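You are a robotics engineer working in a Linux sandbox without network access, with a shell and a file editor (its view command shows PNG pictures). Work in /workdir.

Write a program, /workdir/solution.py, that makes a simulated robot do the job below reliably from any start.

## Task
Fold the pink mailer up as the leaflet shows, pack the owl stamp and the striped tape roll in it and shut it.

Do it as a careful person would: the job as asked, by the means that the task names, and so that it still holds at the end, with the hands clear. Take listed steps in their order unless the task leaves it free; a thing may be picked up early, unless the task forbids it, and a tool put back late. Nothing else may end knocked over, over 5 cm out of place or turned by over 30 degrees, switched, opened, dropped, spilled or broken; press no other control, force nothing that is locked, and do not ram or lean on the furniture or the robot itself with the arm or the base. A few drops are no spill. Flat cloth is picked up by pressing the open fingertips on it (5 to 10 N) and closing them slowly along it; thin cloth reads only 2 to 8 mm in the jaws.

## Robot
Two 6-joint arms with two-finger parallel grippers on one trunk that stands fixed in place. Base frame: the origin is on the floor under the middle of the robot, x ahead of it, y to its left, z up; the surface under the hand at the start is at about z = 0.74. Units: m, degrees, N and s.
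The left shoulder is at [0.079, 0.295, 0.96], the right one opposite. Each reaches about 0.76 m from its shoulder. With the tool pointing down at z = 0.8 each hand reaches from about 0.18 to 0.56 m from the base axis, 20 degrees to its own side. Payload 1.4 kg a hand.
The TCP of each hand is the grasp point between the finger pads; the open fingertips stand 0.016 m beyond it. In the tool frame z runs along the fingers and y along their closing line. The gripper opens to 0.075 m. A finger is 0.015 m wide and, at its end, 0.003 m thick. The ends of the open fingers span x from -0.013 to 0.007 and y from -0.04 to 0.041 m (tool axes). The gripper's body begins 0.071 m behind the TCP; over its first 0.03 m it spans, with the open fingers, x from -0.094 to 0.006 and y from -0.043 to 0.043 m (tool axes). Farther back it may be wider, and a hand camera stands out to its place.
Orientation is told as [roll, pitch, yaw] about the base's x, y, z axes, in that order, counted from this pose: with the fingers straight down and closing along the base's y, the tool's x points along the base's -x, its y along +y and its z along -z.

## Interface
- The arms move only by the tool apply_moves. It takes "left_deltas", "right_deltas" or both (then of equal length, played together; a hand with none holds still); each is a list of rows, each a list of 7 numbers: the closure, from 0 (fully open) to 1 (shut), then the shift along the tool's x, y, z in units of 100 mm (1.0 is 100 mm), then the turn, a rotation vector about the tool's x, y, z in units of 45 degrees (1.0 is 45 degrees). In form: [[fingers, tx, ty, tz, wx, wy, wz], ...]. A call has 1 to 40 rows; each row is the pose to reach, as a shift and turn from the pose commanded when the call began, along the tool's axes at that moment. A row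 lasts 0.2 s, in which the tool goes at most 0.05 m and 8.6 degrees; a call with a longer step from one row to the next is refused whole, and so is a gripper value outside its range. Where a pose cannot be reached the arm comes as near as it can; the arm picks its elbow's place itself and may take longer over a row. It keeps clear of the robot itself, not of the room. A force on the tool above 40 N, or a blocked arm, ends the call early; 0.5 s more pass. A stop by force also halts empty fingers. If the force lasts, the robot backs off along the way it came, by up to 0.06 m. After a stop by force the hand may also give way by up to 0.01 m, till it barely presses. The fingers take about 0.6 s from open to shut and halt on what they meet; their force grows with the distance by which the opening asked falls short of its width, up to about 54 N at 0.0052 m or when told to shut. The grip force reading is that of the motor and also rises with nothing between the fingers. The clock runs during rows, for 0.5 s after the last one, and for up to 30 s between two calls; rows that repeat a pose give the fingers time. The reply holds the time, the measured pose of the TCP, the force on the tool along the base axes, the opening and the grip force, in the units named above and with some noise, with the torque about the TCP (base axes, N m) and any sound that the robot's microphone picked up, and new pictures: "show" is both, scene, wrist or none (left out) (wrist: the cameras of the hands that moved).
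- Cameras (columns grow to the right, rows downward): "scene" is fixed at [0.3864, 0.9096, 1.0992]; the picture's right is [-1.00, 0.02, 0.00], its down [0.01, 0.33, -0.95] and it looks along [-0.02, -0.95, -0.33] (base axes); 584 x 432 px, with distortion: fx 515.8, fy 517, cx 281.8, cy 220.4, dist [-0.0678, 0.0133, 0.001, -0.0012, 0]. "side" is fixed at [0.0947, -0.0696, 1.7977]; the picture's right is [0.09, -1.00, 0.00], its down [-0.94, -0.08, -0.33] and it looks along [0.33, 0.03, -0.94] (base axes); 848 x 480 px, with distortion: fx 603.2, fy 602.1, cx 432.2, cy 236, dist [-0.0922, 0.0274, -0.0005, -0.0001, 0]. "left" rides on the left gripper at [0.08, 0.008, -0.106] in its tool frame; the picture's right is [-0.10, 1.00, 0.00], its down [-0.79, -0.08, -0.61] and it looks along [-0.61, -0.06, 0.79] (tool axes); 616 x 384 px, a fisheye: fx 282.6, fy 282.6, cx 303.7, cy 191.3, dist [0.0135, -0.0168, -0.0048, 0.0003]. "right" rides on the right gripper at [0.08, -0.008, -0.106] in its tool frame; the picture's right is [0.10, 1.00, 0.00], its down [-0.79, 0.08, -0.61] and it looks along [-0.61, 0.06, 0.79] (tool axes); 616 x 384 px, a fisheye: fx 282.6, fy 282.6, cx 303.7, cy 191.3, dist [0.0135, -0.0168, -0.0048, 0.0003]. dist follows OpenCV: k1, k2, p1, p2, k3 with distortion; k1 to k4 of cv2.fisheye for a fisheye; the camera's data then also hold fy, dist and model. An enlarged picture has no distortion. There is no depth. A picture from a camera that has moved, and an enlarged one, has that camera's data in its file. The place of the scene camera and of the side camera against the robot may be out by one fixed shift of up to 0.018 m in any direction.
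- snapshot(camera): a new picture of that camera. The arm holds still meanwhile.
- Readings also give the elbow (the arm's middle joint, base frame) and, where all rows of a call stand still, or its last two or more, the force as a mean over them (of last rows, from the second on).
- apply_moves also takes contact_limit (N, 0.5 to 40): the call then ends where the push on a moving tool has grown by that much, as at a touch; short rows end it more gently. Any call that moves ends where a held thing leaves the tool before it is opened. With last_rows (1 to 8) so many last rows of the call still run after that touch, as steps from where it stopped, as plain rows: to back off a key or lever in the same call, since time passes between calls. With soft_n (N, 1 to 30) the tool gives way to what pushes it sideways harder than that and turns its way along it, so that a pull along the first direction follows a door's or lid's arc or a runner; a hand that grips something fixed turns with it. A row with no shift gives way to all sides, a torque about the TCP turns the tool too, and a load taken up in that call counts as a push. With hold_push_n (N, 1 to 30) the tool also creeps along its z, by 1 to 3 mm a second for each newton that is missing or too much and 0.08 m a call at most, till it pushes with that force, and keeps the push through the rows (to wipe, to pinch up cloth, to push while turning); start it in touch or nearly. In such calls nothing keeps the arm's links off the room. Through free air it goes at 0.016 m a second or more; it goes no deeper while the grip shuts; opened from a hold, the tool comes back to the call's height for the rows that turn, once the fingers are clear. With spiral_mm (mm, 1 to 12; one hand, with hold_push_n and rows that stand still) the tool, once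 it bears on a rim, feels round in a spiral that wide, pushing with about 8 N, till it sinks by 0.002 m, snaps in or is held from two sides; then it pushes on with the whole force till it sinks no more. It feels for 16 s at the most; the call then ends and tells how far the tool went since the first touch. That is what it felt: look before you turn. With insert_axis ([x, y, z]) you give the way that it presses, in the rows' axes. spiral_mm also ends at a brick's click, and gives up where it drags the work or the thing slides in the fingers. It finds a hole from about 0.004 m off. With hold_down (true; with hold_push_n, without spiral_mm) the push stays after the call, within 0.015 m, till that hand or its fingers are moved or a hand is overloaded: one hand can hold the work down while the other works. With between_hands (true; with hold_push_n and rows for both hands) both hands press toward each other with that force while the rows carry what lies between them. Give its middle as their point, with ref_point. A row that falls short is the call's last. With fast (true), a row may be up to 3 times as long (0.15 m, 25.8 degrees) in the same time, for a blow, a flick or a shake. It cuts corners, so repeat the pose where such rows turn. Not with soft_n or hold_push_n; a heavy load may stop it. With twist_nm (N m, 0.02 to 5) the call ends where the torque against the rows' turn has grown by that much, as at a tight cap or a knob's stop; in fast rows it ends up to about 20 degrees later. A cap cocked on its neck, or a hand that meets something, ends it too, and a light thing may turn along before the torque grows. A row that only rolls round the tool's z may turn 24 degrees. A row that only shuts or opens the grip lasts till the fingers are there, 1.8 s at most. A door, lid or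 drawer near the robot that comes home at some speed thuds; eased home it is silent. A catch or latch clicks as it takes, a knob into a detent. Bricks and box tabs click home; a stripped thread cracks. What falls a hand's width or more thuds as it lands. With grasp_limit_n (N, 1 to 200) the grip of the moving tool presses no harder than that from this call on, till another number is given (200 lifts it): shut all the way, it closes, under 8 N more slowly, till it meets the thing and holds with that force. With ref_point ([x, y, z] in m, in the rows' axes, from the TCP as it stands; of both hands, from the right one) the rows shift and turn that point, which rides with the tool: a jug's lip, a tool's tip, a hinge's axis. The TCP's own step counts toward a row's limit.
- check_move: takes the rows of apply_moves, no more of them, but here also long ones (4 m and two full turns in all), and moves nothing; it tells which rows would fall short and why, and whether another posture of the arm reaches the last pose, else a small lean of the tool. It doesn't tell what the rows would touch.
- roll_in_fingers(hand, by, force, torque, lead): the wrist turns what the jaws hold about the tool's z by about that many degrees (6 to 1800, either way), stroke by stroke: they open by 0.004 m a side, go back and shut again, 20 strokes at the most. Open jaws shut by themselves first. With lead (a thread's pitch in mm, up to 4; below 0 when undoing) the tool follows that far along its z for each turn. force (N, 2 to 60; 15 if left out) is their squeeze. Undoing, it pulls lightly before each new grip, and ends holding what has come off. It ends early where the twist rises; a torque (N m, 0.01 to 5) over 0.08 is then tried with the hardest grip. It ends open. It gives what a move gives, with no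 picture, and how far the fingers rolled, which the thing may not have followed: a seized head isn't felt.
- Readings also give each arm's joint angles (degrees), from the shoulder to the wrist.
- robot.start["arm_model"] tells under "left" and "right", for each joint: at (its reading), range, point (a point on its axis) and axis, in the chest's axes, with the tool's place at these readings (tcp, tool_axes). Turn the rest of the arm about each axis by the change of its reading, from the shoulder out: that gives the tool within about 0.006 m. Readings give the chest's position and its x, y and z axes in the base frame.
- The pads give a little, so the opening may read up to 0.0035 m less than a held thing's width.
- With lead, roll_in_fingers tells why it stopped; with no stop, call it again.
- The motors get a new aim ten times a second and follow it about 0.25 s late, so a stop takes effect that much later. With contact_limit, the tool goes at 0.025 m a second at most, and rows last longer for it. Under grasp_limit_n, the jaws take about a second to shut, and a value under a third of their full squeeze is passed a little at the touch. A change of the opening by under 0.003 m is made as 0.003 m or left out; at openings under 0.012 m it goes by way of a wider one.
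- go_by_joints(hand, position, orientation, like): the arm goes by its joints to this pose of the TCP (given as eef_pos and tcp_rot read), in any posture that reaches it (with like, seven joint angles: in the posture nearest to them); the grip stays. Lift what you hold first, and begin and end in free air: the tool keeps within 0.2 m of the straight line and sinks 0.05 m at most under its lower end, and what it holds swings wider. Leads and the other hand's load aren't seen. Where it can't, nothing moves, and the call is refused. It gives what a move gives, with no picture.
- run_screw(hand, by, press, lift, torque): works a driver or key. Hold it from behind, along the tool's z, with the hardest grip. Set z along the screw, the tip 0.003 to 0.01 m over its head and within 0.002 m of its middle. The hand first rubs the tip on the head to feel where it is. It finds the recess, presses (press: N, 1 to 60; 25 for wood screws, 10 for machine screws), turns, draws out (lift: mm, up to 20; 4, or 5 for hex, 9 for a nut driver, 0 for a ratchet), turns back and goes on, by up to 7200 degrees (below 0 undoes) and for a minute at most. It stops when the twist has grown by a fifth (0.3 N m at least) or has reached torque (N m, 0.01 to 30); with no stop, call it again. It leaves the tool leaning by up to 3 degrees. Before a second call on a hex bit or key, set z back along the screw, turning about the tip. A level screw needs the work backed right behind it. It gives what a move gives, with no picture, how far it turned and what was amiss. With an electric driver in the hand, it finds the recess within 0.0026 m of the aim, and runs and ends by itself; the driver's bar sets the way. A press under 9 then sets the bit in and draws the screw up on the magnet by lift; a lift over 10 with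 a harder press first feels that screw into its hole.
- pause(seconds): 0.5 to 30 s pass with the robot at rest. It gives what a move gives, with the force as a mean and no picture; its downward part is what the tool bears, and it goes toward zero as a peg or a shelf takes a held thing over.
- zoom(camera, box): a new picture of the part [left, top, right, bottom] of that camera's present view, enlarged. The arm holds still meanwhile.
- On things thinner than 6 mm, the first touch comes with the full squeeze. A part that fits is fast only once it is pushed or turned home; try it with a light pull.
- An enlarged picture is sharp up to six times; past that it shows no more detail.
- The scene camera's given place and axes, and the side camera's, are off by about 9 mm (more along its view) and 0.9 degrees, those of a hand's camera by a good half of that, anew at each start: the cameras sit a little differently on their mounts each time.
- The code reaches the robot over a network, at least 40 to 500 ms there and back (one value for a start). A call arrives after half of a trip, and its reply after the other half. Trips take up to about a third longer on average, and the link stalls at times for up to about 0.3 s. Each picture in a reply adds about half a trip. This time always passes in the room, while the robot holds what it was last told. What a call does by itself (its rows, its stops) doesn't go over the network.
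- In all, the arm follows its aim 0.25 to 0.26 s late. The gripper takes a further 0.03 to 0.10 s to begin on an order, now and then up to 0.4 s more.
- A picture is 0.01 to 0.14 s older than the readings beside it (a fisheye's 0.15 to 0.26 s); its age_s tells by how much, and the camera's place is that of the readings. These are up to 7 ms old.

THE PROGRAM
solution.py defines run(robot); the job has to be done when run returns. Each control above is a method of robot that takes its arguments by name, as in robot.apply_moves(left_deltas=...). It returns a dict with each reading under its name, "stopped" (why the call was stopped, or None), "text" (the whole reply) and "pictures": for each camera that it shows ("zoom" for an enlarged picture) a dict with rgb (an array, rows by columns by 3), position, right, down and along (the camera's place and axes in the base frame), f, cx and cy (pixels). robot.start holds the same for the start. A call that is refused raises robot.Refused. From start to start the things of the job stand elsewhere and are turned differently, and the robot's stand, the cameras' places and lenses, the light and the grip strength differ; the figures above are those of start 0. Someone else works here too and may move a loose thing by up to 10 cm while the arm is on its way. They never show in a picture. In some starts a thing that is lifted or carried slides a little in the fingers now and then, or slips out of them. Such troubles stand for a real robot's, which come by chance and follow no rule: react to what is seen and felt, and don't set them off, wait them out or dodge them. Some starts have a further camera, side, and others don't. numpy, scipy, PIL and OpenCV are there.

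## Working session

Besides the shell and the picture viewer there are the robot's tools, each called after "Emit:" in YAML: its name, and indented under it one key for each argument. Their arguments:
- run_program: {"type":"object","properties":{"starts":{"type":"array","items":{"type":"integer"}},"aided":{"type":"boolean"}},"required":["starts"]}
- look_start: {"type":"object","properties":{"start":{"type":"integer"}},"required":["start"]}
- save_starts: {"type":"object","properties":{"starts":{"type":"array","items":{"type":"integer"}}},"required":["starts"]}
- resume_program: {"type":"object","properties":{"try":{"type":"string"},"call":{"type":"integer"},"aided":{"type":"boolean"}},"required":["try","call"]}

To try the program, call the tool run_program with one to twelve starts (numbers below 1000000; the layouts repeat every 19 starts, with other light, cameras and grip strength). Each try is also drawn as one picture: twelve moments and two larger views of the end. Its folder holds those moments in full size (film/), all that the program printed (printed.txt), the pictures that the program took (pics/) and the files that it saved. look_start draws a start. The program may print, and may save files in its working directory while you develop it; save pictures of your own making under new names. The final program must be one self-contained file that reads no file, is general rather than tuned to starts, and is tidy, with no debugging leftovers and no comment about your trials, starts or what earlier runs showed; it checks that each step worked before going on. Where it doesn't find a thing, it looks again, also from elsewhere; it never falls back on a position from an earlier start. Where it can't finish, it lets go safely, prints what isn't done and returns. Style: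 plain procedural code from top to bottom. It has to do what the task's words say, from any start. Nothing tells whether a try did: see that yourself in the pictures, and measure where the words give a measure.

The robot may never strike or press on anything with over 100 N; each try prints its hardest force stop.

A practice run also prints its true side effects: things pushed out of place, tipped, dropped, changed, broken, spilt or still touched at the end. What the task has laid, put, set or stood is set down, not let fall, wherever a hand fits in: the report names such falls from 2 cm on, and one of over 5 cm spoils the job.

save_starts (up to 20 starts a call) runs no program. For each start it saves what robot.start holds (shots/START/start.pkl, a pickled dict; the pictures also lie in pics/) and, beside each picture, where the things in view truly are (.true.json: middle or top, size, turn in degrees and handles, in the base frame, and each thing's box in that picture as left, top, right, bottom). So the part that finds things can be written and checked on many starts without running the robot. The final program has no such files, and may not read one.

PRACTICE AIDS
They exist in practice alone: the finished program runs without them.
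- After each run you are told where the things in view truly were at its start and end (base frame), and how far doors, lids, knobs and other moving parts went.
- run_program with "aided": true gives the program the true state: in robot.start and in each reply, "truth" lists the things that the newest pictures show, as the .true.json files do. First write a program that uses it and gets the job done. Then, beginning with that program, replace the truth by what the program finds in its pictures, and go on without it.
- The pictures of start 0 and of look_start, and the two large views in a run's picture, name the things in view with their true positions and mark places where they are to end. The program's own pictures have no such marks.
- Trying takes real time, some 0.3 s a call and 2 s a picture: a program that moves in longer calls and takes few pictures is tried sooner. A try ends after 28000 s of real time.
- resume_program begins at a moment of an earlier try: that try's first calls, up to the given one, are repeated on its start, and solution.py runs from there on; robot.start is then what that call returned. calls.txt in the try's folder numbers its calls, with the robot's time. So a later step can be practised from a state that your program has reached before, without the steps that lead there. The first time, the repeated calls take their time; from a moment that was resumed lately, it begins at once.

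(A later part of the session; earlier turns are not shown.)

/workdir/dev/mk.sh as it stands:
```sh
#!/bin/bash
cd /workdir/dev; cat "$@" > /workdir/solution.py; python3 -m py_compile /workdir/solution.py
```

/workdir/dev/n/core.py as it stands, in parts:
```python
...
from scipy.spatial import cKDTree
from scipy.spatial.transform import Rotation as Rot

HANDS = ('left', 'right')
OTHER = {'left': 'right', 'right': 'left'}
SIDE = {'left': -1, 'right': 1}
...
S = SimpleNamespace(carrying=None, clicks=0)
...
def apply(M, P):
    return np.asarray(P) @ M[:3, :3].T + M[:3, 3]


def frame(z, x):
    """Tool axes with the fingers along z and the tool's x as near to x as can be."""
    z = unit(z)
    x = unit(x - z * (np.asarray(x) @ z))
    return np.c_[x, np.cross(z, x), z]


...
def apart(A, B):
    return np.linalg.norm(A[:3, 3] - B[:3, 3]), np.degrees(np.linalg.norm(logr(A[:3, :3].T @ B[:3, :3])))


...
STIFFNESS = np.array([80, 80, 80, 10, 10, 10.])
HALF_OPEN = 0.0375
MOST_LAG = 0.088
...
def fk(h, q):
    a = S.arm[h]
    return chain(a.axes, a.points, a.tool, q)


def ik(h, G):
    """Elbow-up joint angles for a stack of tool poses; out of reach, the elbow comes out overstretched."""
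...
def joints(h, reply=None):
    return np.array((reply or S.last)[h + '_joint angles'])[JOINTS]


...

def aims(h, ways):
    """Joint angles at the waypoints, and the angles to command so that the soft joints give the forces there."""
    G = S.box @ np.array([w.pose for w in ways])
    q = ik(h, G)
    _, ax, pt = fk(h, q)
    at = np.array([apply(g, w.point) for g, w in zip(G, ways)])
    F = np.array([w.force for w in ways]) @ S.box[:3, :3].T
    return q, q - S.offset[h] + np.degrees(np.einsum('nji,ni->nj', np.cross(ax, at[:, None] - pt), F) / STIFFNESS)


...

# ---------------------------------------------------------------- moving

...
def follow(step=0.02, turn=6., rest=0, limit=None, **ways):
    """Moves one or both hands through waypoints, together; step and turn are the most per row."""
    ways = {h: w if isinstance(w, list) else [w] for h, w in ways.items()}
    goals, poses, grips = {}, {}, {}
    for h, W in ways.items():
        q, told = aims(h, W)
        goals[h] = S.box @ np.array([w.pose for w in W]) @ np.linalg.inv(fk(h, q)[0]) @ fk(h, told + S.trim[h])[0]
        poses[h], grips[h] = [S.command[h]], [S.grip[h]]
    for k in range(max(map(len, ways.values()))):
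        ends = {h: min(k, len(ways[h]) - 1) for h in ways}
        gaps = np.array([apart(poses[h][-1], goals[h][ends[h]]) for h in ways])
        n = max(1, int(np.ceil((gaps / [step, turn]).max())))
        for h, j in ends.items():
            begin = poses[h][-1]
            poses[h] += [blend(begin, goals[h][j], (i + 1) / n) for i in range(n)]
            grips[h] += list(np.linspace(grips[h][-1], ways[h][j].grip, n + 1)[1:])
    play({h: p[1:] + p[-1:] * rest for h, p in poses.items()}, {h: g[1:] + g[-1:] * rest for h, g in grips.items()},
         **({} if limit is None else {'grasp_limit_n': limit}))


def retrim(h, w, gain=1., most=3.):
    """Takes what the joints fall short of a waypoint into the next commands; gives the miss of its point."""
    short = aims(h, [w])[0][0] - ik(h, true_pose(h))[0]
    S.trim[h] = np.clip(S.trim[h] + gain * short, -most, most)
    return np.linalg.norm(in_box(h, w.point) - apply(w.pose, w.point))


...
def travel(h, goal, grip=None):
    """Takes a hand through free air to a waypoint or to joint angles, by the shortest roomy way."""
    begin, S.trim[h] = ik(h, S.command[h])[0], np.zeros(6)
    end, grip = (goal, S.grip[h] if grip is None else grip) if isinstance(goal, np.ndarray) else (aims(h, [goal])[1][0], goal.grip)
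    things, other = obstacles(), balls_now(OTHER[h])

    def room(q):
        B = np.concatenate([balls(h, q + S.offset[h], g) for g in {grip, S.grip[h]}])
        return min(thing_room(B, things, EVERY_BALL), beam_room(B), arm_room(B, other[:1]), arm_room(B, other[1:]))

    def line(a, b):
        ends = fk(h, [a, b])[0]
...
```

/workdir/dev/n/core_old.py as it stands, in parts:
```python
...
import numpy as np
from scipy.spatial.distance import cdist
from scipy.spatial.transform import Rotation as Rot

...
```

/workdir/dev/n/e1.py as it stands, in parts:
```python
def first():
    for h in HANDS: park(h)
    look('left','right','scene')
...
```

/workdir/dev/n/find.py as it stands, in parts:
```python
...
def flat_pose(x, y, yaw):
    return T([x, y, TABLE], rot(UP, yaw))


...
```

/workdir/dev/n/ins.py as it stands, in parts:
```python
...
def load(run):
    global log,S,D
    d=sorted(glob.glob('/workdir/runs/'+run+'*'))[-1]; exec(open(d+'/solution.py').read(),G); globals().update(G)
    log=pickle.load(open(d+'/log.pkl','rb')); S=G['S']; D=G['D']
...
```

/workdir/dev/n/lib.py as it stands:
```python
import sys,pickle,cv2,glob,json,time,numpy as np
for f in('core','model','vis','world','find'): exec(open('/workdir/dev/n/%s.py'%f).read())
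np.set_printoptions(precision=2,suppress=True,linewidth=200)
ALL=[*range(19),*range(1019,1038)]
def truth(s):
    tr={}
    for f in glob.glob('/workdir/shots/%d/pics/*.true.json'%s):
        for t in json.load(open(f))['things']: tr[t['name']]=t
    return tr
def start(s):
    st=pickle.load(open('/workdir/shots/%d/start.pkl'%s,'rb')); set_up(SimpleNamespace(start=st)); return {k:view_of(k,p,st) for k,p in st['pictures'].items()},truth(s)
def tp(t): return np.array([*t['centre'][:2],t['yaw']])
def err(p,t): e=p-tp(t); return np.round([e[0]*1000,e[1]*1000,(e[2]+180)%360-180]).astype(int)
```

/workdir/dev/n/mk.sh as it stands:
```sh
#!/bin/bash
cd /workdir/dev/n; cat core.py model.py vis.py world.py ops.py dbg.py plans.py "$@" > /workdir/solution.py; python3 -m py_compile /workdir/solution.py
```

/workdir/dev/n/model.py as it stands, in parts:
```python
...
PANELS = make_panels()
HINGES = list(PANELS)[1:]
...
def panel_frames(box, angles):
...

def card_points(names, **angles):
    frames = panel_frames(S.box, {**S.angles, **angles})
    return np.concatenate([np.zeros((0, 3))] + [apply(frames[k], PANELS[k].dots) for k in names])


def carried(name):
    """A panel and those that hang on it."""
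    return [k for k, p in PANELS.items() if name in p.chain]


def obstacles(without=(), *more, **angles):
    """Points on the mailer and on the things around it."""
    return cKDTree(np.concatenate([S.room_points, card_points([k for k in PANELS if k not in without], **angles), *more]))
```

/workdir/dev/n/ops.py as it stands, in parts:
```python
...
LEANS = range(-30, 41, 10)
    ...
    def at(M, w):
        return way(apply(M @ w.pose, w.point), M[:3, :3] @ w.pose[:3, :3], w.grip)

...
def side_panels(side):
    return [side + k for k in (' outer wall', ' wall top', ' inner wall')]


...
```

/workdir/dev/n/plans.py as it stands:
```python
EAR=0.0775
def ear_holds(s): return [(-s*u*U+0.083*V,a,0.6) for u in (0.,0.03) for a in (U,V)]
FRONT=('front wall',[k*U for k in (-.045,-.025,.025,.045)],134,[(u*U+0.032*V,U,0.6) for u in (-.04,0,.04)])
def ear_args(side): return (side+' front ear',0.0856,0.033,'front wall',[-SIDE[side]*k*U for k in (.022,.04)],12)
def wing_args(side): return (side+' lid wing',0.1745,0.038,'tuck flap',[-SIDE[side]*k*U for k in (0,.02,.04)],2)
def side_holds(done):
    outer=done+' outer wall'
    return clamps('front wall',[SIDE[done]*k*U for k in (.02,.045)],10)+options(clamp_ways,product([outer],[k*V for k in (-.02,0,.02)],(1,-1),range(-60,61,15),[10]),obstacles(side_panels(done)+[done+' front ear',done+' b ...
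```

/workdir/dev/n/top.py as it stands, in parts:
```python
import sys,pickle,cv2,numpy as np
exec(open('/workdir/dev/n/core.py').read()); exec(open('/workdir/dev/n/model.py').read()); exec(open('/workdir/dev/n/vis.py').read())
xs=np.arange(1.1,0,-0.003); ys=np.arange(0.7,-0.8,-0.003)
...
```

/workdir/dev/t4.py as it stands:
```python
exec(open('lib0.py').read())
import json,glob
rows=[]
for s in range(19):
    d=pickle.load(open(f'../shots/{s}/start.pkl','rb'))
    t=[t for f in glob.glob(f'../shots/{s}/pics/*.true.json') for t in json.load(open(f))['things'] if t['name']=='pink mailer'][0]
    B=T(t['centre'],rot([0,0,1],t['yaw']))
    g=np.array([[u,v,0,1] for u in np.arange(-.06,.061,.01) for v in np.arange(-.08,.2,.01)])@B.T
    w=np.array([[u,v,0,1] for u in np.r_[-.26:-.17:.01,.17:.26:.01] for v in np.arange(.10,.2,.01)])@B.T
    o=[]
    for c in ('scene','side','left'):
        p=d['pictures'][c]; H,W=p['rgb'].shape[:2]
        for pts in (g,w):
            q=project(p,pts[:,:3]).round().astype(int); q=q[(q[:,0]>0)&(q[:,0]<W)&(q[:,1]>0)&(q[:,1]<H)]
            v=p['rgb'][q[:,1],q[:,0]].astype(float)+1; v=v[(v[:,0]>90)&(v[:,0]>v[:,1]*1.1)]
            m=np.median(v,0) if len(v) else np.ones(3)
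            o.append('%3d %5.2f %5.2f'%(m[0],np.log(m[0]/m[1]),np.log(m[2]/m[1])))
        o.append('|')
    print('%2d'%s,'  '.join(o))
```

```bash
cd /workdir/dev; cat n/t4.py; cat n/f4.py; cat n/f3.py; ls /workdir/runs | tail -20
```

```text
import sys,subprocess
exec(open('fake.py').read())
r=setup(4); G['begin'](r); globals().update(G)
for h in HANDS: S.offset[h]*=0
def tr(f):
    try: o=f(); return '%s%2.0f'%((o[0] if isinstance(o,tuple) else o).hand[0],S.room*1000)
    except Trouble: return ' --'
def row(x,y,yaw,only=None):
    S.box=T([x,y,TABLE],rot(UP,yaw)); a=S.angles; a.update(dict.fromkeys(HINGES,0.)); out={}
    def do(k,f):
        if not only or k in only: out[k]=tr(f)
    a.update({'left back ear':101,'right back ear':101,'tuck flap':float(__import__('os').environ.get('TF',0))})
    do('ffl',lambda:best(options(flip_ways,product(['front wall'],[k*0.045*U for k in (-1,1)],(1,-1),LEANS,[.008]),obstacles())))
    do('tfl',lambda:best(options(flip_ways,product(['tuck flap'],[k*0.04*U for k in (-1,0,1)],(1,-1),LEANS,[.008]),obstacles())))
    tf=a['tuck flap']; a['tuck flap']=17
    do('tsw',lambda:plan_sweep('tuck flap',[k*U for k in (-.04,0,.04)],134,[(u*U+v*V,U,0.6) for u in (-.04,0,.04) for v in (0.02,0.09)])); a['tuck flap']=tf
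    a.update({'front wall':14,'left inner wall':17,'right inner wall':17})
    do('fsw',lambda:plan_sweep(*FRONT)); a['front wall']=85
    for s in HANDS: do(s[0]+'ea',lambda:plan_curl(*ear_args(s))); a[s+' front ear']=101
    for s in HANDS:
        a['back wall']=0; do(s[0]+'r1',lambda:best(raisings(s,(5,20,35),60)))
        a['back wall']=29; R=raisings(s,(44,50,56),87) if not only or {s[0]+'r2',OTHER[s][0]+'s1'}&set(only) else []; a['back wall']=87
        do(s[0]+'r2',lambda:best(R)); do(OTHER[s][0]+'s1',lambda:best(side_options(OTHER[s]),R))
        a['back wall']=0; do(s[0]+'r0',lambda:best(raisings(s,(44,50,56),87))); a['back wall']=87
    for s in HANDS:
        a.update(dict.fromkeys(side_panels(OTHER[s]),90)); a.update(dict(zip(side_panels(s),(0,0,17))))
        do(s[0]+'s2',lambda:best(side_options(s),side_holds(OTHER[s])))
    for s in HANDS: a.update(dict.fromkeys(side_panels(s),90))
    for s in HANDS: do(s[0]+'wi',lambda:plan_curl(*wing_args(s))); a[s+' lid wing']=101
    lid=carried('lid')
    do('ben',plan_bend); a['lid']=44
    do('tuk',plan_tuck)
    return out
if __name__=='__main__':
    for i,p in enumerate(eval(sys.argv[1])):
        o=row(*p,sys.argv[2:])
        if not i: print('              ',*o)
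        print('%.2f %.2f %4d '%p,*o.values(),flush=True)
exec(open('lib.py').read())
ims=[]
for s in (1036,1034):
    v,tr=start(s)
    for k in ('scene','right'):
        x=v[k]; row=[x.pic['rgb'][...,::-1]]+[np.dstack([(cue(x,c)*127+128).astype(np.uint8)]*3) for c in('white','pink','wood')]
        ims.append(np.hstack([cv2.resize(r,(400,270)) for r in row]))
cv2.imwrite('/workdir/m.png',np.vstack(ims))
exec(open('lib.py').read())
out={}
for s in ALL:
    v,tr=start(s); S.box=flat_pose(.4,.1,0); vs=[v[k] for k in('scene','left','right')]; find_mailer(vs,(.3,.4,180),3000); good=[x for x in vs if x.guess is not None]
    t0=time.time(); p,sc=locate(good,SHAPES['leaflet'],(.7,.15,0),(.2,.35,35),6000); row=[p,sc]; out[s]={'leaflet':p,'box':tp(tr['pink mailer'])}
    a,b=tr.get('owl stamp'),tr.get('striped tape roll')
    q,sc=locate(good,SHAPES['tray'],(.42,-.12,0),(.28,.3,90),5000); row+=[np.round((q[:2]-(tp(a)+tp(b))[:2]/2)*1000) if a and b else q,round(q[2]),sc]; out[s]['tray']=q
    for k,t in(('tape roll',b),('owl stamp',a)):
        r,sc=locate(good,SHAPES[k],q,(.15,.15,180),8000); row+=[err(r,t) if t else r,sc]; out[s][k]=r
    if s<19 or s>1030: print(s,*row[:2],*row[-2:],'%.1f'%(time.time()-t0))
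pickle.dump(out,open('rooms.pkl','wb'))
031_start6
032_start6
033_start6
034_start6
035_start6
036_start6
037_start6
038_start6
039_start6
040_start6
041_start6
042_start6
043_start6
044_start6
045_start6
046_start6
047_start6
048_start6
049_start6
050_start6
```

View /workdir/start0/pics/000_side.png

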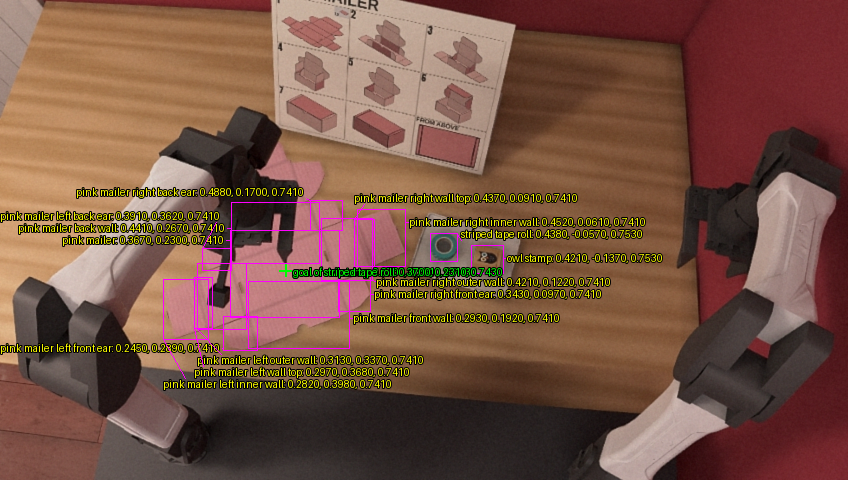

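View /workdir/start0/pics/000_scene.png

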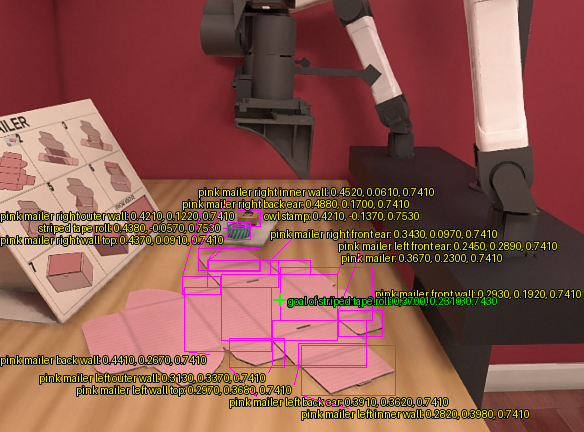

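```bash
mkdir -p /workdir/dev/p; cd /workdir/dev/p; cp ../n/{core,model,vis,world,find,ops,dbg,lib,rs,fake,dry}.py ../n/rooms.pkl ../n/mk.sh .; sed -i 's#dev/n#dev/p#g' *.py mk.sh
python3 - <<'E'
import pickle,numpy as np
np.set_printoptions(precision=3,suppress=True,linewidth=200)
r=pickle.load(open('rooms.pkl','rb'))
for s in range(19):
    d=r[s]; d2=r[1019+(s-1019)%19]
    st=pickle.load(open('/workdir/shots/%d/start.pkl'%s,'rb'))
    print(s,d['box'],d['leaflet'],d2['leaflet'],d['tray'],np.array(st['pictures']['scene']['position']),np.array(st['chest position']))
E
```

```text
0 [  0.367   0.23  -63.   ] [ 0.629  0.089 -9.117] [  0.626   0.091 -10.022] [  0.433  -0.095 -12.321] [0.386 0.91  1.099] [-0.   -0.    0.96]
1 [   0.333    0.11  -109.   ] [0.69  0.249 2.214] [0.689 0.25  1.926] [  0.435  -0.222 -50.255] [0.135 0.855 1.22 ] [0.   0.   0.96]
2 [  0.302   0.109 -70.   ] [0.591 0.167 7.34 ] [0.591 0.169 7.29 ] [ 0.362 -0.231 79.472] [0.563 0.781 1.151] [-0.   -0.    0.96]
3 [  0.279   0.13  -88.   ] [ 0.633  0.062 13.876] [ 0.637  0.056 15.036] [  0.371  -0.252 -42.437] [0.473 0.798 1.222] [ 0.   -0.    0.96]
4 [  0.31    0.173 -79.   ] [  0.709   0.145 -10.707] [  0.709   0.138 -11.856] [ 0.479 -0.216  7.217] [0.313 1.206 1.242] [-0.   -0.    0.96]
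5 [  0.28    0.142 -58.   ] [ 0.649  0.16  11.657] [ 0.651  0.155 10.436] [ 0.307 -0.209 49.483] [0.502 0.867 1.045] [ 0.   -0.    0.96]
6 [   0.419    0.116 -105.   ] [0.757 0.144 1.193] [ 0.758  0.146 -0.117] [  0.405  -0.206 -21.283] [0.142 0.774 1.203] [0.   0.   0.96]
7 [  0.35   0.21 -52.  ] [ 0.677  0.154 -7.824] [ 0.675  0.154 -7.266] [  0.409  -0.106 -58.194] [0.027 0.832 1.133] [ 0.   -0.    0.96]
8 [  0.391   0.113 -68.   ] [ 0.705  0.097 -4.24 ] [ 0.705  0.053 -0.734] [  0.499  -0.262 -43.429] [0.226 0.787 1.048] [0.   0.   0.96]
9 [   0.307    0.123 -111.   ] [ 0.597  0.089 -1.826] [ 0.601  0.087 -2.301] [ 0.312 -0.227 75.976] [0.002 0.766 1.096] [-0.   -0.    0.96]
10 [  0.347   0.149 -29.   ] [ 0.636  0.174 -4.894] [ 0.765 -0.076 -4.411] [ 0.456 -0.134 74.341] [0.217 0.854 1.158] [-0.   -0.    0.96]
11 [   0.326    0.053 -104.   ] [ 0.645  0.101 -4.128] [ 0.645  0.111 -4.261] [  0.504  -0.207 -57.693] [0.184 0.781 1.135] [-0.    0.    0.96]
12 [   0.329    0.221 -109.   ] [0.661 0.118 2.226] [0.663 0.113 1.811] [  0.518  -0.098 -31.509] [0.041 0.822 1.172] [-0.    0.    0.96]
13 [   0.291    0.225 -147.   ] [ 0.614  0.297 12.12 ] [0.613 0.327 9.112] [  0.384  -0.17  -46.988] [-0.132  0.801  1.109] [ 0.   -0.    0.96]
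14 [   0.441    0.222 -114.   ] [ 0.769  0.091 -9.748] [ 0.767  0.1   -9.587] [ 0.525 -0.173 57.759] [0.477 0.901 1.083] [-0.   -0.    0.96]
15 [  0.494   0.222 -68.   ] [0.786 0.187 7.116] [0.785 0.181 6.085] [  0.503  -0.099 -63.084] [-0.392  1.307  1.522] [-0.    0.    0.96]
16 [  0.31    0.209 -97.   ] [  0.618   0.231 -12.674] [  0.615   0.227 -12.443] [  0.44   -0.088 -69.64 ] [0.215 0.877 1.131] [-0.   -0.    0.96]
17 [  0.25    0.225 -73.   ] [0.586 0.136 6.25 ] [0.583 0.142 6.863] [ 0.336 -0.071 82.208] [0.542 0.872 1.133] [-0.   -0.    0.96]
18 [  0.471   0.235 -57.   ] [  0.798   0.223 -11.04 ] [  0.798   0.222 -11.11 ] [ 0.486 -0.172 19.74 ] [0.272 0.971 1.056] [ 0.   -0.    0.96]
```

```bash
cd /workdir/dev/p; python3 - <<'E'
s=open('core.py').read()
a=s.index("def aims(h, ways):"); b=s.index("# ---------------------------------------------------------------- moving")
new='''def stacked(ways):
    return SimpleNamespace(poses=np.array([w.pose for w in ways]), points=np.array([apply(w.pose, w.point) for w in ways]),
                           forces=np.array([w.force for w in ways]), grips=np.array([w.grip for w in ways]))


def aims(h, rows, box):
    """Joint angles at stacked waypoints, and the angles to command so that the soft joints give the forces there."""
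    q = ik(h, box @ rows.poses)
    _, ax, pt = fk(h, q)
    torques = np.einsum('nji,ni->nj', np.cross(ax, apply(box, rows.points)[:, None] - pt), rows.forces @ box[:3, :3].T)
    return q, q - S.offset[h] + np.degrees(torques / STIFFNESS)


# ---------------------------------------------------------------- room to move

FINGER_BALLS = np.array([(1, 1.5, 12, 4), (4, 4, -10, 5), (-16, 3, 0, 4), (-27, 5, -18, 6), (0, 8, -32, 9), (-48, 8, -34, 9),
                         (-70, 10, -46, 10), (-85, 11, -56, 10), (-4, 11, -56, 11), (-44, 11, -56, 11)]) / 1000
BODY_BALLS = np.array([(x, y, -83, 14) for x in (-8, -44, -80) for y in (-30, 0, 30)]
                      + [(-44, 0, -115, 29), (10, 0, -120, 10), (40, 0, -120, 10), (80, 0, -115, 20)]) / 1000
BALL_RADII = np.r_[np.tile(FINGER_BALLS[:, 3], 2), BODY_BALLS[:, 3], 0.045, 0.04, 0.04, 0.038, [0.033] * 4, 0.045, 0.05, [0.042] * 4]
EVERY_BALL = np.arange(len(BALL_RADII))
PAST_TIPS, BODY, ARM = np.delete(EVERY_BALL[:33], [0, 1, 2, 10, 11, 12]), EVERY_BALL[20:33], EVERY_BALL[33:]
BEAM = np.array([[-0.1, -0.42, 0.8], [0.16, 0.42, 0.86]])
RIGHTMOST = -0.46
ROOMY = 0.02


def hand_balls(M, grip):
    """Centres of the spheres that stand for fingers, gripper and camera."""
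    gap = HALF_OPEN * (1 - np.broadcast_to(grip, len(M)))[:, None, None] * V
    fingers = FINGER_BALLS[:, :3] + gap
    local = np.concatenate([fingers, fingers * [1, -1, 1], np.tile(BODY_BALLS[:, :3], (len(M), 1, 1))], 1)
    return local @ M[:, :3, :3].transpose(0, 2, 1) + M[:, None, :3, 3]


def balls(h, q, grip):
    """The hand's spheres and those of wrist, forearm and upper arm."""
    M, ax, pt = fk(h, q)
    arm = [pt[:, j] + k * ax[:, j] for j, k in ((4, -0.026), (4, 0.02), (3, -0.02), (3, 0.02))]
    forearm = pt[:, 2] - pt[:, 3]
    arm += [pt[:, 3] + t * (0.94 * forearm + 0.23 * np.cross(ax[:, 2], forearm)) for t in np.linspace(0.2, 0.95, 5)]
    arm += [pt[:, 2] + t * (pt[:, 1] - pt[:, 2]) for t in np.linspace(0, 0.8, 5)]
    return np.concatenate([hand_balls(M, grip), np.stack(arm, 1)], 1)


def balls_now(h):
    return balls(h, np.array([joints(h) + S.offset[h], ik(h, S.command[h])[0]]), S.grip[h])


def joint_room(h, q):
    """Distance from the joints' ends, at 2 mm a degree, row by row."""
    lo, hi = S.arm[h].range.T
    return 0.002 * np.minimum(q - lo - [0, 0, 14, 0, 8, 0], hi - q - [0, 0, 0, 0, 8, 0]).min(-1)


def beam_room(B):
    out = np.maximum(BEAM[0] - B, B - BEAM[1])
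    return (np.linalg.norm(np.maximum(out, 0), axis=-1) + np.minimum(out.max(-1), 0) - BALL_RADII).min(-1)


def wall_room(B):
    return (B[..., 1] - RIGHTMOST - BALL_RADII).min(-1)


def gaps(B, tree, which, floor=-np.inf):
    """Distance of some of the spheres from a cloud of points and from a floor, row by row."""
    B = B[:, which]
    return (np.minimum(B[..., 2] - floor, tree.query(B, distance_upper_bound=0.1)[0]) - BALL_RADII[which]).min(-1)


def arm_room(A, B):
    """Distance between any of some poses of one arm and any of the other's."""
    return (cdist(A.reshape(-1, 3), B.reshape(-1, 3)) - np.tile(BALL_RADII, len(A))[:, None] - np.tile(BALL_RADII, len(B))).min()


def options(make, choices, card, handled=None, until=None, most=120):
    """The ways of doing a step, in the mailer's frame, in which the hand clears the card; its fingers may touch what is handled."""
    found, tree, touched = [], cKDTree(card), cKDTree(card[:0] if handled is None else handled)
    for choice in choices:
        ways, cost = make(*choice)
        if ways:
            rows = stacked(ways)
            B = hand_balls(rows.poses, rows.grips)[:until]
            room = min(gaps(B, tree, PAST_TIPS, 0).min() + 0.006, gaps(B, touched, BODY).min())
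            if room > 0:
                found.append(SimpleNamespace(ways=ways, cost=cost + max(0, 0.014 - room), again=partial(make, *choice)))
    found = sorted(found, key=lambda o: o.cost)[:most]
    return [SimpleNamespace(options=found, rows=stacked([w for o in found for w in o.ways]), card=cKDTree(np.r_[card, touched.data]),
                            owner=np.repeat(np.arange(len(found)), [len(o.ways) for o in found]))] if found else []


def merit(room, cost):
    return min(room, ROOMY) + 0.15 * min(room, 0.05) - cost


def rated(groups, box, hands=HANDS):
    """The options that the arms can carry out with the mailer at this place, best first."""
    found = []
    for group, h in product(groups, hands):
        rows, room = group.rows, np.full(len(group.options), np.inf)
        q, told = aims(h, rows, box)
        on_table = np.where(rows.forces[:, 2] < -5, apply(box, rows.points)[:, 0] - S.edge, 1)
        np.minimum.at(room, group.owner, np.min([joint_room(h, q - S.offset[h]), joint_room(h, told), on_table], 0))
        i = np.flatnonzero(room[group.owner] > 0)
        if not len(i):
            continue
        B, C = balls(h, q[i], rows.grips[i]), balls(h, told[i] + S.offset[h], rows.grips[i])
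        np.minimum.at(room, group.owner[i], np.min([
            beam_room(B), beam_room(C), wall_room(B), 2 * (MOST_LAG - np.linalg.norm(B[:, 1] - C[:, 1], axis=1)),
            gaps(B, S.things, EVERY_BALL) + 0.004, gaps(apply(np.linalg.inv(box), B), group.card, ARM, 0) + 0.006], 0))
        for k in np.flatnonzero(room > 0):
            own = group.owner[i] == k
            found.append(SimpleNamespace(**vars(group.options[k]), hand=h, room=room[k], balls=B[own], told=C[own]))
    return sorted(found, key=lambda o: -merit(o.room, o.cost))


def best(box, workers, helpers=None):
    """The best option, or the best pair of a working and a helping hand, with its room and cost; None if there is none."""
    found, top, workers = None, -np.inf, rated(workers, box)
    helpers = rated(helpers, box, {OTHER[a.hand] for a in workers}) if helpers is not None else None
    for a in workers[:40]:
        for b in [None] if helpers is None else [b for b in helpers if b.hand != a.hand][:30]:
            room, cost = (a.room, a.cost) if b is None else (min(a.room, b.room), a.cost + b.cost)
            if b is not None and merit(room, cost) > top:
                room = min(room, arm_room(a.balls[::2], b.balls[-1:]), arm_room(a.told[::-2], b.told[-1:]) - 0.005)
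            if room > 0 and merit(room, cost) > top:
                found, top = SimpleNamespace(worker=a, helper=b, room=room, cost=cost), merit(room, cost)
    return found


'''
s=s[:a]+new+s[b:]
s=s.replace("from scipy.spatial.transform","from scipy.spatial.distance import cdist\nfrom scipy.spatial.transform")
s=s.replace("q, told = aims(h, W)","q, told = aims(h, stacked(W), S.box)").replace("aims(h, [w])[0][0]","aims(h, stacked([w]), S.box)[0][0]").replace("aims(h, [goal])[1][0]","aims(h, stacked([goal]), S.box)[1][0]")
s=s.replace("        gaps = np.array([apart(poses[h][-1], goals[h][ends[h]]) for h in ways])\n        n = max(1, int(np.ceil((gaps / [step, turn]).max())))","        n = max(1, int(np.ceil(np.divide([apart(poses[h][-1], goals[h][ends[h]]) for h in ways], [step, turn]).max())))")
open('core.py','w').write(s)
s=open('model.py').read()
a=s.index("def card_points")
s=s[:a]+'''def card_points(names, **angles):
    """Points on some panels, in the mailer's frame."""
    frames = panel_frames(np.eye(4), {**S.angles, **angles})
    return np.concatenate([np.zeros((0, 3))] + [apply(frames[k], PANELS[k].dots) for k in names])


def carried(name):
    """A panel and those that hang on it."""
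    return [k for k, p in PANELS.items() if name in p.chain]


def card_but(without=(), *more, **angles):
    return np.concatenate([card_points([k for k in PANELS if k not in without], **angles), *more])
'''
open('model.py','w').write(s)
E
cat > plans.py <<'E'
EAR = 0.0775
def flips(name, spots, behind=0.008):
    return options(flip_ways, product([name], spots, (1, -1), LEANS, [behind]), card_but()),
def sweeps(name, spots, end, holds):
    choices = product([name], spots, (25, 35, 45), range(-30, 31, 15), range(-90, 91, 30), [end])
    swept = [card_points(carried(name), **{name: a}) for a in (70, 100, 130, 150, 165)]
    return (options(sweep_ways, choices, card_but(carried(name)), most=300),
            options(press_ways, [(*spot, sign, lean, 17) for spot, sign, lean in product(holds, (1, -1), range(-20, 21, 10))], card_but((), *swept)))
def clamps(name, spots, force, *swept, most=180):
    return options(clamp_ways, product([name], spots, (1, -1), range(-60, 61, 15), [force], [most]), card_but([name], *swept), card_points([name]))
def curls(name, spot, radius, held, holds, force):
    choices = [(name, spot, radius, sign, lean) for sign, lean in product((1, -1), range(0, 91, 15))]
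    swept = [card_points([name], **{name: a}) for a in (45, 90, 135, 172)]
    touched = [name, PANELS[name].parent, held]
    return options(curl_ways, choices, card_but(touched), np.concatenate([card_points(touched), *swept])), clamps(held, holds, force, *swept, most=84 if held == 'front wall' else 180)
def raisings(side, leans, end):
    moving = carried('back wall')
    found = options(raise_ways, product([side], leans, (100, 88, 76), [end]), card_but(moving))
    return found
def first_raisings(side):
    swept=[card_points(carried('back wall'),**{'back wall':a}) for a in (30,60)]
    spots=[(-SIDE[side]*0.12*U+v*V,a,0.6,sign,lean,6) for v in (-.02,0.02) for a in (U,V) for sign in (1,-1) for lean in LEANS]
    return raisings(side,(5,20,35),60),options(press_ways,spots,card_but((),*swept))
def side_options(side, **angles):
    choices = product([side], [k * V for k in (-0.028, -0.014, 0, 0.014)], (1, -1), range(-30, 31, 10), (30, 45))
    return options(side_ways, choices, card_but(side_panels(side) + [side + ' front ear', side + ' back ear'], **angles))
def ear_holds(s): return [(-s*u*U+0.083*V,a,0.6) for u in (0.,0.03) for a in (U,V)]
FRONT=('front wall',[k*U for k in (-.045,-.025,.025,.045)],134,[(u*U+0.032*V,U,0.6) for u in (-.04,0,.04)])
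def ear_args(side): return (side+' front ear',0.0856,0.033,'front wall',[-SIDE[side]*k*U for k in (.022,.04)],12)
def wing_args(side): return (side+' lid wing',0.1745,0.038,'tuck flap',[-SIDE[side]*k*U for k in (0,.02,.04)],2)
def side_holds(done):
    outer=done+' outer wall'
    return clamps('front wall',[SIDE[done]*k*U for k in (.02,.045)],10)+options(clamp_ways,product([outer],[k*V for k in (-.02,0,.02)],(1,-1),range(-60,61,15),[10]),card_but(side_panels(done)+[done+' front ear',done+' back ear']))
E
cat > m1.py <<'E'
exec(open('lib.py').read()); exec(open('ops.py').read()); exec(open('plans.py').read())
start(4); S.things=cKDTree([[2.,0,0]]); S.edge=0.1
def tasks():
    a=S.angles; a.update(dict.fromkeys(HINGES,0.))
    for s in HANDS: yield s[0]+'ef',flips(s+' back ear',[EAR*V])
    for s in HANDS:
        a[s+' back ear']=16; yield s[0]+'es',sweeps(s+' back ear',[EAR*V],165,ear_holds(SIDE[s])); a[s+' back ear']=0
    a.update({'left back ear':92,'right back ear':92})
    yield 'ffl',flips('front wall',[k*.045*U for k in(-1,1)])
    for s in HANDS: yield s[0]+'if',flips(s+' inner wall',[k*.028*V for k in(-1,1)],.01)
    a.update({'front wall':14,'left inner wall':17,'right inner wall':17})
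    yield 'fsw',sweeps(*FRONT); a['front wall']=88
    for s in HANDS: yield s[0]+'ea',curls(*ear_args(s)); a[s+' front ear']=101
    for s in HANDS:
        a['back wall']=0; yield s[0]+'r1',first_raisings(s)
        a['back wall']=27; R=raisings(s,(44,50,56),87); a['back wall']=87
        yield OTHER[s][0]+'s1',(side_options(OTHER[s]),R)
    for s in HANDS:
        a.update(dict.fromkeys(side_panels(OTHER[s]),90)); a.update(dict(zip(side_panels(s),(0,0,17))))
        yield s[0]+'s2',(side_options(s),side_holds(OTHER[s]))
    for s in HANDS: a.update(dict.fromkeys(side_panels(s),90))
    for s in HANDS: yield s[0]+'wi',curls(*wing_args(s)); a[s+' lid wing']=93
XS=np.arange(.24,.49,.04); YS=np.arange(-.05,.31,.07); YAWS=np.arange(-195,16,15)
if __name__=='__main__':
  for k,t in tasks():
    if k not in sys.argv[1:]: continue
    t0=time.time(); print('==',k,[sum(len(g.options) for g in x) for x in t],'  cols: yaw',YAWS[0],'..',YAWS[-1],' blocks: y',YS)
    for x in XS:
        row=''
        for y in YS:
            for yaw in YAWS:
                b=best(flat_pose(x,y,yaw),*t); row+=('|' if yaw==-90 else '.') if b is None else str(min(9,int(b.room*1000/3)))
            row+='   '
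        print('%.2f'%x,row,flush=True)
    print('%.0f s'%(time.time()-t0))
E
export OMP_NUM_THREADS=1 OPENBLAS_NUM_THREADS=1; (timeout 560 python3 m1.py fsw lea rea lr1 rr1 > /tmp/a.txt 2>&1 & timeout 560 python3 m1.py les res ls1 rs1 > /tmp/b.txt 2>&1; wait); cat /tmp/a.txt /tmp/b.txt
```

```text
== fsw [240, 21]   cols: yaw -195 .. 15  blocks: y [-0.05  0.02  0.09  0.16  0.23  0.3 ]
0.24 8592...|...2468   8662...|...2658   8662...|...1958   7662...|...2897   .013...|...2998   .......|...2999   
0.28 86981..|..19668   86671..|..19868   96671..|..19968   67661..|..19997   .0252..|..09999   .......|...9999   
0.32 999991.|.168999   999951.|.199999   999691.|..99999   579991.|..89999   ..13...|..29999   .......|..29999   
0.36 999987.|.989999   999987.|.889999   999989.|.489999   357997.|.489999   .......|.489999   .......|.499999   
0.40 999997544699999   999998544699999   899997145899999   03575..47999999   .......47999999   .......|6699999   
0.44 899999857799997   899998678999999   579987277999999   .02...178799997   ......058899999   .......38999999   
0.48 8999982|1788653   7999873|2899999   2468.2.21899999   .....0222299996   ......493999999   .......89797799   
59 s
== lea [8, 28]   cols: yaw -195 .. 15  blocks: y [-0.05  0.02  0.09  0.16  0.23  0.3 ]
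0.24 .......|.......   .......|.......   .......|.......   .......|.......   .......|.......   .......|.......   
0.28 .......|.......   .......|.......   .......|.......   .......|.......   .......|.......   .......|.......   
0.32 .....060.......   .....140.......   .....050.......   .....050.......   ......40.......   .......|.......   
0.36 ....569940.....   ...0469940.....   ...01699420....   ....1677122....   .....322112....   .......|.......   
0.40 ...17999980....   ..328999870....   .0.26999860....   ...22655760....   .....10020.....   .......|.......   
0.44 ....299996.....   ....099996.....   ....0878991....   ....043366.....   .......|.......   .......|.......   
0.48 .....999993....   .....999994....   .....556992....   .....10143.....   .......|.......   .......|.......   
5 s
== rea [8, 28]   cols: yaw -195 .. 15  blocks: y [-0.05  0.02  0.09  0.16  0.23  0.3 ]
0.24 .......|.......   .......|.......   .......|.......   .......|.......   .......|.......   .......|.......   
0.28 .......|...0...   .......|...0...   .......|.......   .......|.......   .......|.......   .......|.......   
0.32 .......041.....   .......030.....   .......021.....   .......0211....   .......0411....   .......070.....   
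0.36 .....0499701...   .....0499650...   ......49955....   ......19992....   ......4998.....   ......1997.....   
0.40 ....087999821..   ....039999823..   ....08999981...   ....0699992....   ......9999.....   ......999......   
0.44 ....0699992....   .....699992....   ....06999930...   ....069999.....   .....6999......   .....5951......   
0.48 ....299877.....   ....399999.....   ....3599990....   ....39999......   ....35999......   .....397.......   
6 s
== lr1 [9, 50]   cols: yaw -195 .. 15  blocks: y [-0.05  0.02  0.09  0.16  0.23  0.3 ]
0.24 .....0.|.......   .......|.......   .......|.......   ......0|.......   ......1|.......   ......2|.......   
0.28 ...0058|.01....   .....58|.01....   .....57|1011...   .....58|1014...   .....57|1.034..   .....29|0.034..   
0.32 ..042.99786...0   ..0116996894...   2...47996795...   0...478877897..   ....479776999..   ....48996689...   
0.36 .0974..99998..1   ..472.8999980.1   8758679999997..   89968999998991.   .989999989999..   ....79998797...   
0.40 .2797..49999...   ..79...999994..   32.....999999..   5956767999999..   .97699799999...   ...19999999....   
0.44 .389...|99992..   .......|99997..   .......|99996..   63.....19998...   ..47...0999....   ...883.069.....   
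0.48 .......|.9995..   .......|.9999..   .......|5999...   .......|4999...   .......|.99....   .......|.......   
4 s
== rr1 [9, 51]   cols: yaw -195 .. 15  blocks: y [-0.05  0.02  0.09  0.16  0.23  0.3 ]
0.24 .......|.......   .......|.......   .......|.0.....   .......|.......   .......|.......   .......|.......   
0.28 ....100|65.....   ....10.|850....   ....00.|9.0....   .....0.|.02....   .......|.......   .......|.......   
0.32 ...5986996410..   ...187699.150..   1...46495.363..   2...4649.040...   ....412|......0   .......|......0   
0.36 0.3999999.07364   2..899993.477..   2..69999..6793.   ...3999|..34990   ...099.|...5898   .......|....599   
0.40 ..799999.......   0.199999..577..   1..9999|.27995.   ...6995|.069991   ...399.|..35999   .......|....999   
0.44 ..99999|.......   ..49999|....61.   ...9991|...896.   ...999.|..49992   ....8..|...9999   .......|.....99   
0.48 ..99992|.......   ..7999.|.......   ..2999.|....68.   ...99..|....993   .......|....999   .......|.......   
4 s
== les [59, 38]   cols: yaw -195 .. 15  blocks: y [-0.05  0.02  0.09  0.16  0.23  0.3 ]
0.24 .799999997.....   .479999997.....   .668999996.....   2455999933.....   5646761|.......   2.01...|.......   
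0.28 70799999993....   92899999991....   91599999991....   606999821......   81556..|.......   .......|.......   
0.32 5..899999961...   6..899999981...   7.38999996.....   6.06994|.......   ...6...|.......   .......|.......   
0.36 ....99999995...   2..999999941...   1..999943......   ...366.|.......   .......|.......   .......|.......   
0.40 ....799999997..   ....89996.220..   ....861|.......   .......|.......   .......|.......   .......|.......   
0.44 .....9996..5767   .....933...4667   .....1.|...0377   .......|....147   .......|......6   .......|.......   
0.48 .....24|....358   .....0.|...1769   .......|....669   .......|....468   .......|......5   .......|.......   
13 s
== res [59, 38]   cols: yaw -195 .. 15  blocks: y [-0.05  0.02  0.09  0.16  0.23  0.3 ]
0.24 .....699999976.   .....699999973.   .....699999972.   .....6999999...   .....6999991...   .....699999....   
0.28 ....17999999536   ....39999999905   ....36999999.04   ....36999997...   ....3699999....   ....069999.....   
0.32 ...1999999980.5   ...169999998..6   ...169999999..3   ....6999999....   ....6999997....   ....699995.....   
0.36 .....4999999..5   ...89999999...0   ...59999999....   ...59999998....   ...5999999.....   ...599999......   
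0.40 ...0...2998....   ..133799998....   ..779999997....   ..79999999.....   ..7999999......   ..799999.......   
0.44 7775...|29.....   7765..0299.....   7695489999.....   0699999999.....   .79999994......   .5899999.......   
0.48 6864...|.......   863....|04.....   420....390.....   65823.297......   37899999.......   1679999|.......   
15 s
== rs1 [46, 9]   cols: yaw -195 .. 15  blocks: y [-0.05  0.02  0.09  0.16  0.23  0.3 ]
0.24 .......|.......   .......|.......   .......|.......   .......|.......   .......|.......   .......|.......   
0.28 .......|.......   .......|.......   .......|.......   .......|.......   .......|.......   .......|.......   
0.32 .......|.......   .......|.......   .......|...0...   ......0|.......   .......1.......   .......|.......   
0.36 .......0547....   .......5435....   .......6423....   ......09412....   .......8322....   .......|.......   
0.40 .......|699....   .......|899....   .......|889....   .......1988....   .......078.....   .......|.......   
0.44 .......|.9.....   .......|.9.....   .......|39.....   .......|29.....   .......|.9.....   .......|.......   
0.48 .......|.......   .......|.7.....   .......|.8.....   .......|.6.....   .......|.......   .......|.......   
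12 s
== ls1 [46, 9]   cols: yaw -195 .. 15  blocks: y [-0.05  0.02  0.09  0.16  0.23  0.3 ]
0.24 .......|.......   .......|.......   .......|.......   .......|.......   .......|.......   .......|.......   
0.28 .......|.......   .......|.......   .......|.......   .......|.......   .......|.......   .......|.......   
0.32 ...0...0.......   .......|.......   .......|.......   .......|.......   .......|.......   .......|.......   
0.36 ....1246.......   ....3335.......   ....445|.......   ....255|.......   .....2.|.......   .......|.......   
0.40 ....688|.......   ....678|.......   ....564|.......   .....6.|.......   .......|.......   .......|.......   
0.44 .....91|.......   .....8.|.......   .....7.|.......   .......|.......   .......|.......   .......|.......   
0.48 .....8.|.......   .....6.|.......   .......|.......   .......|.......   .......|.......   .......|.......   
11 s
```

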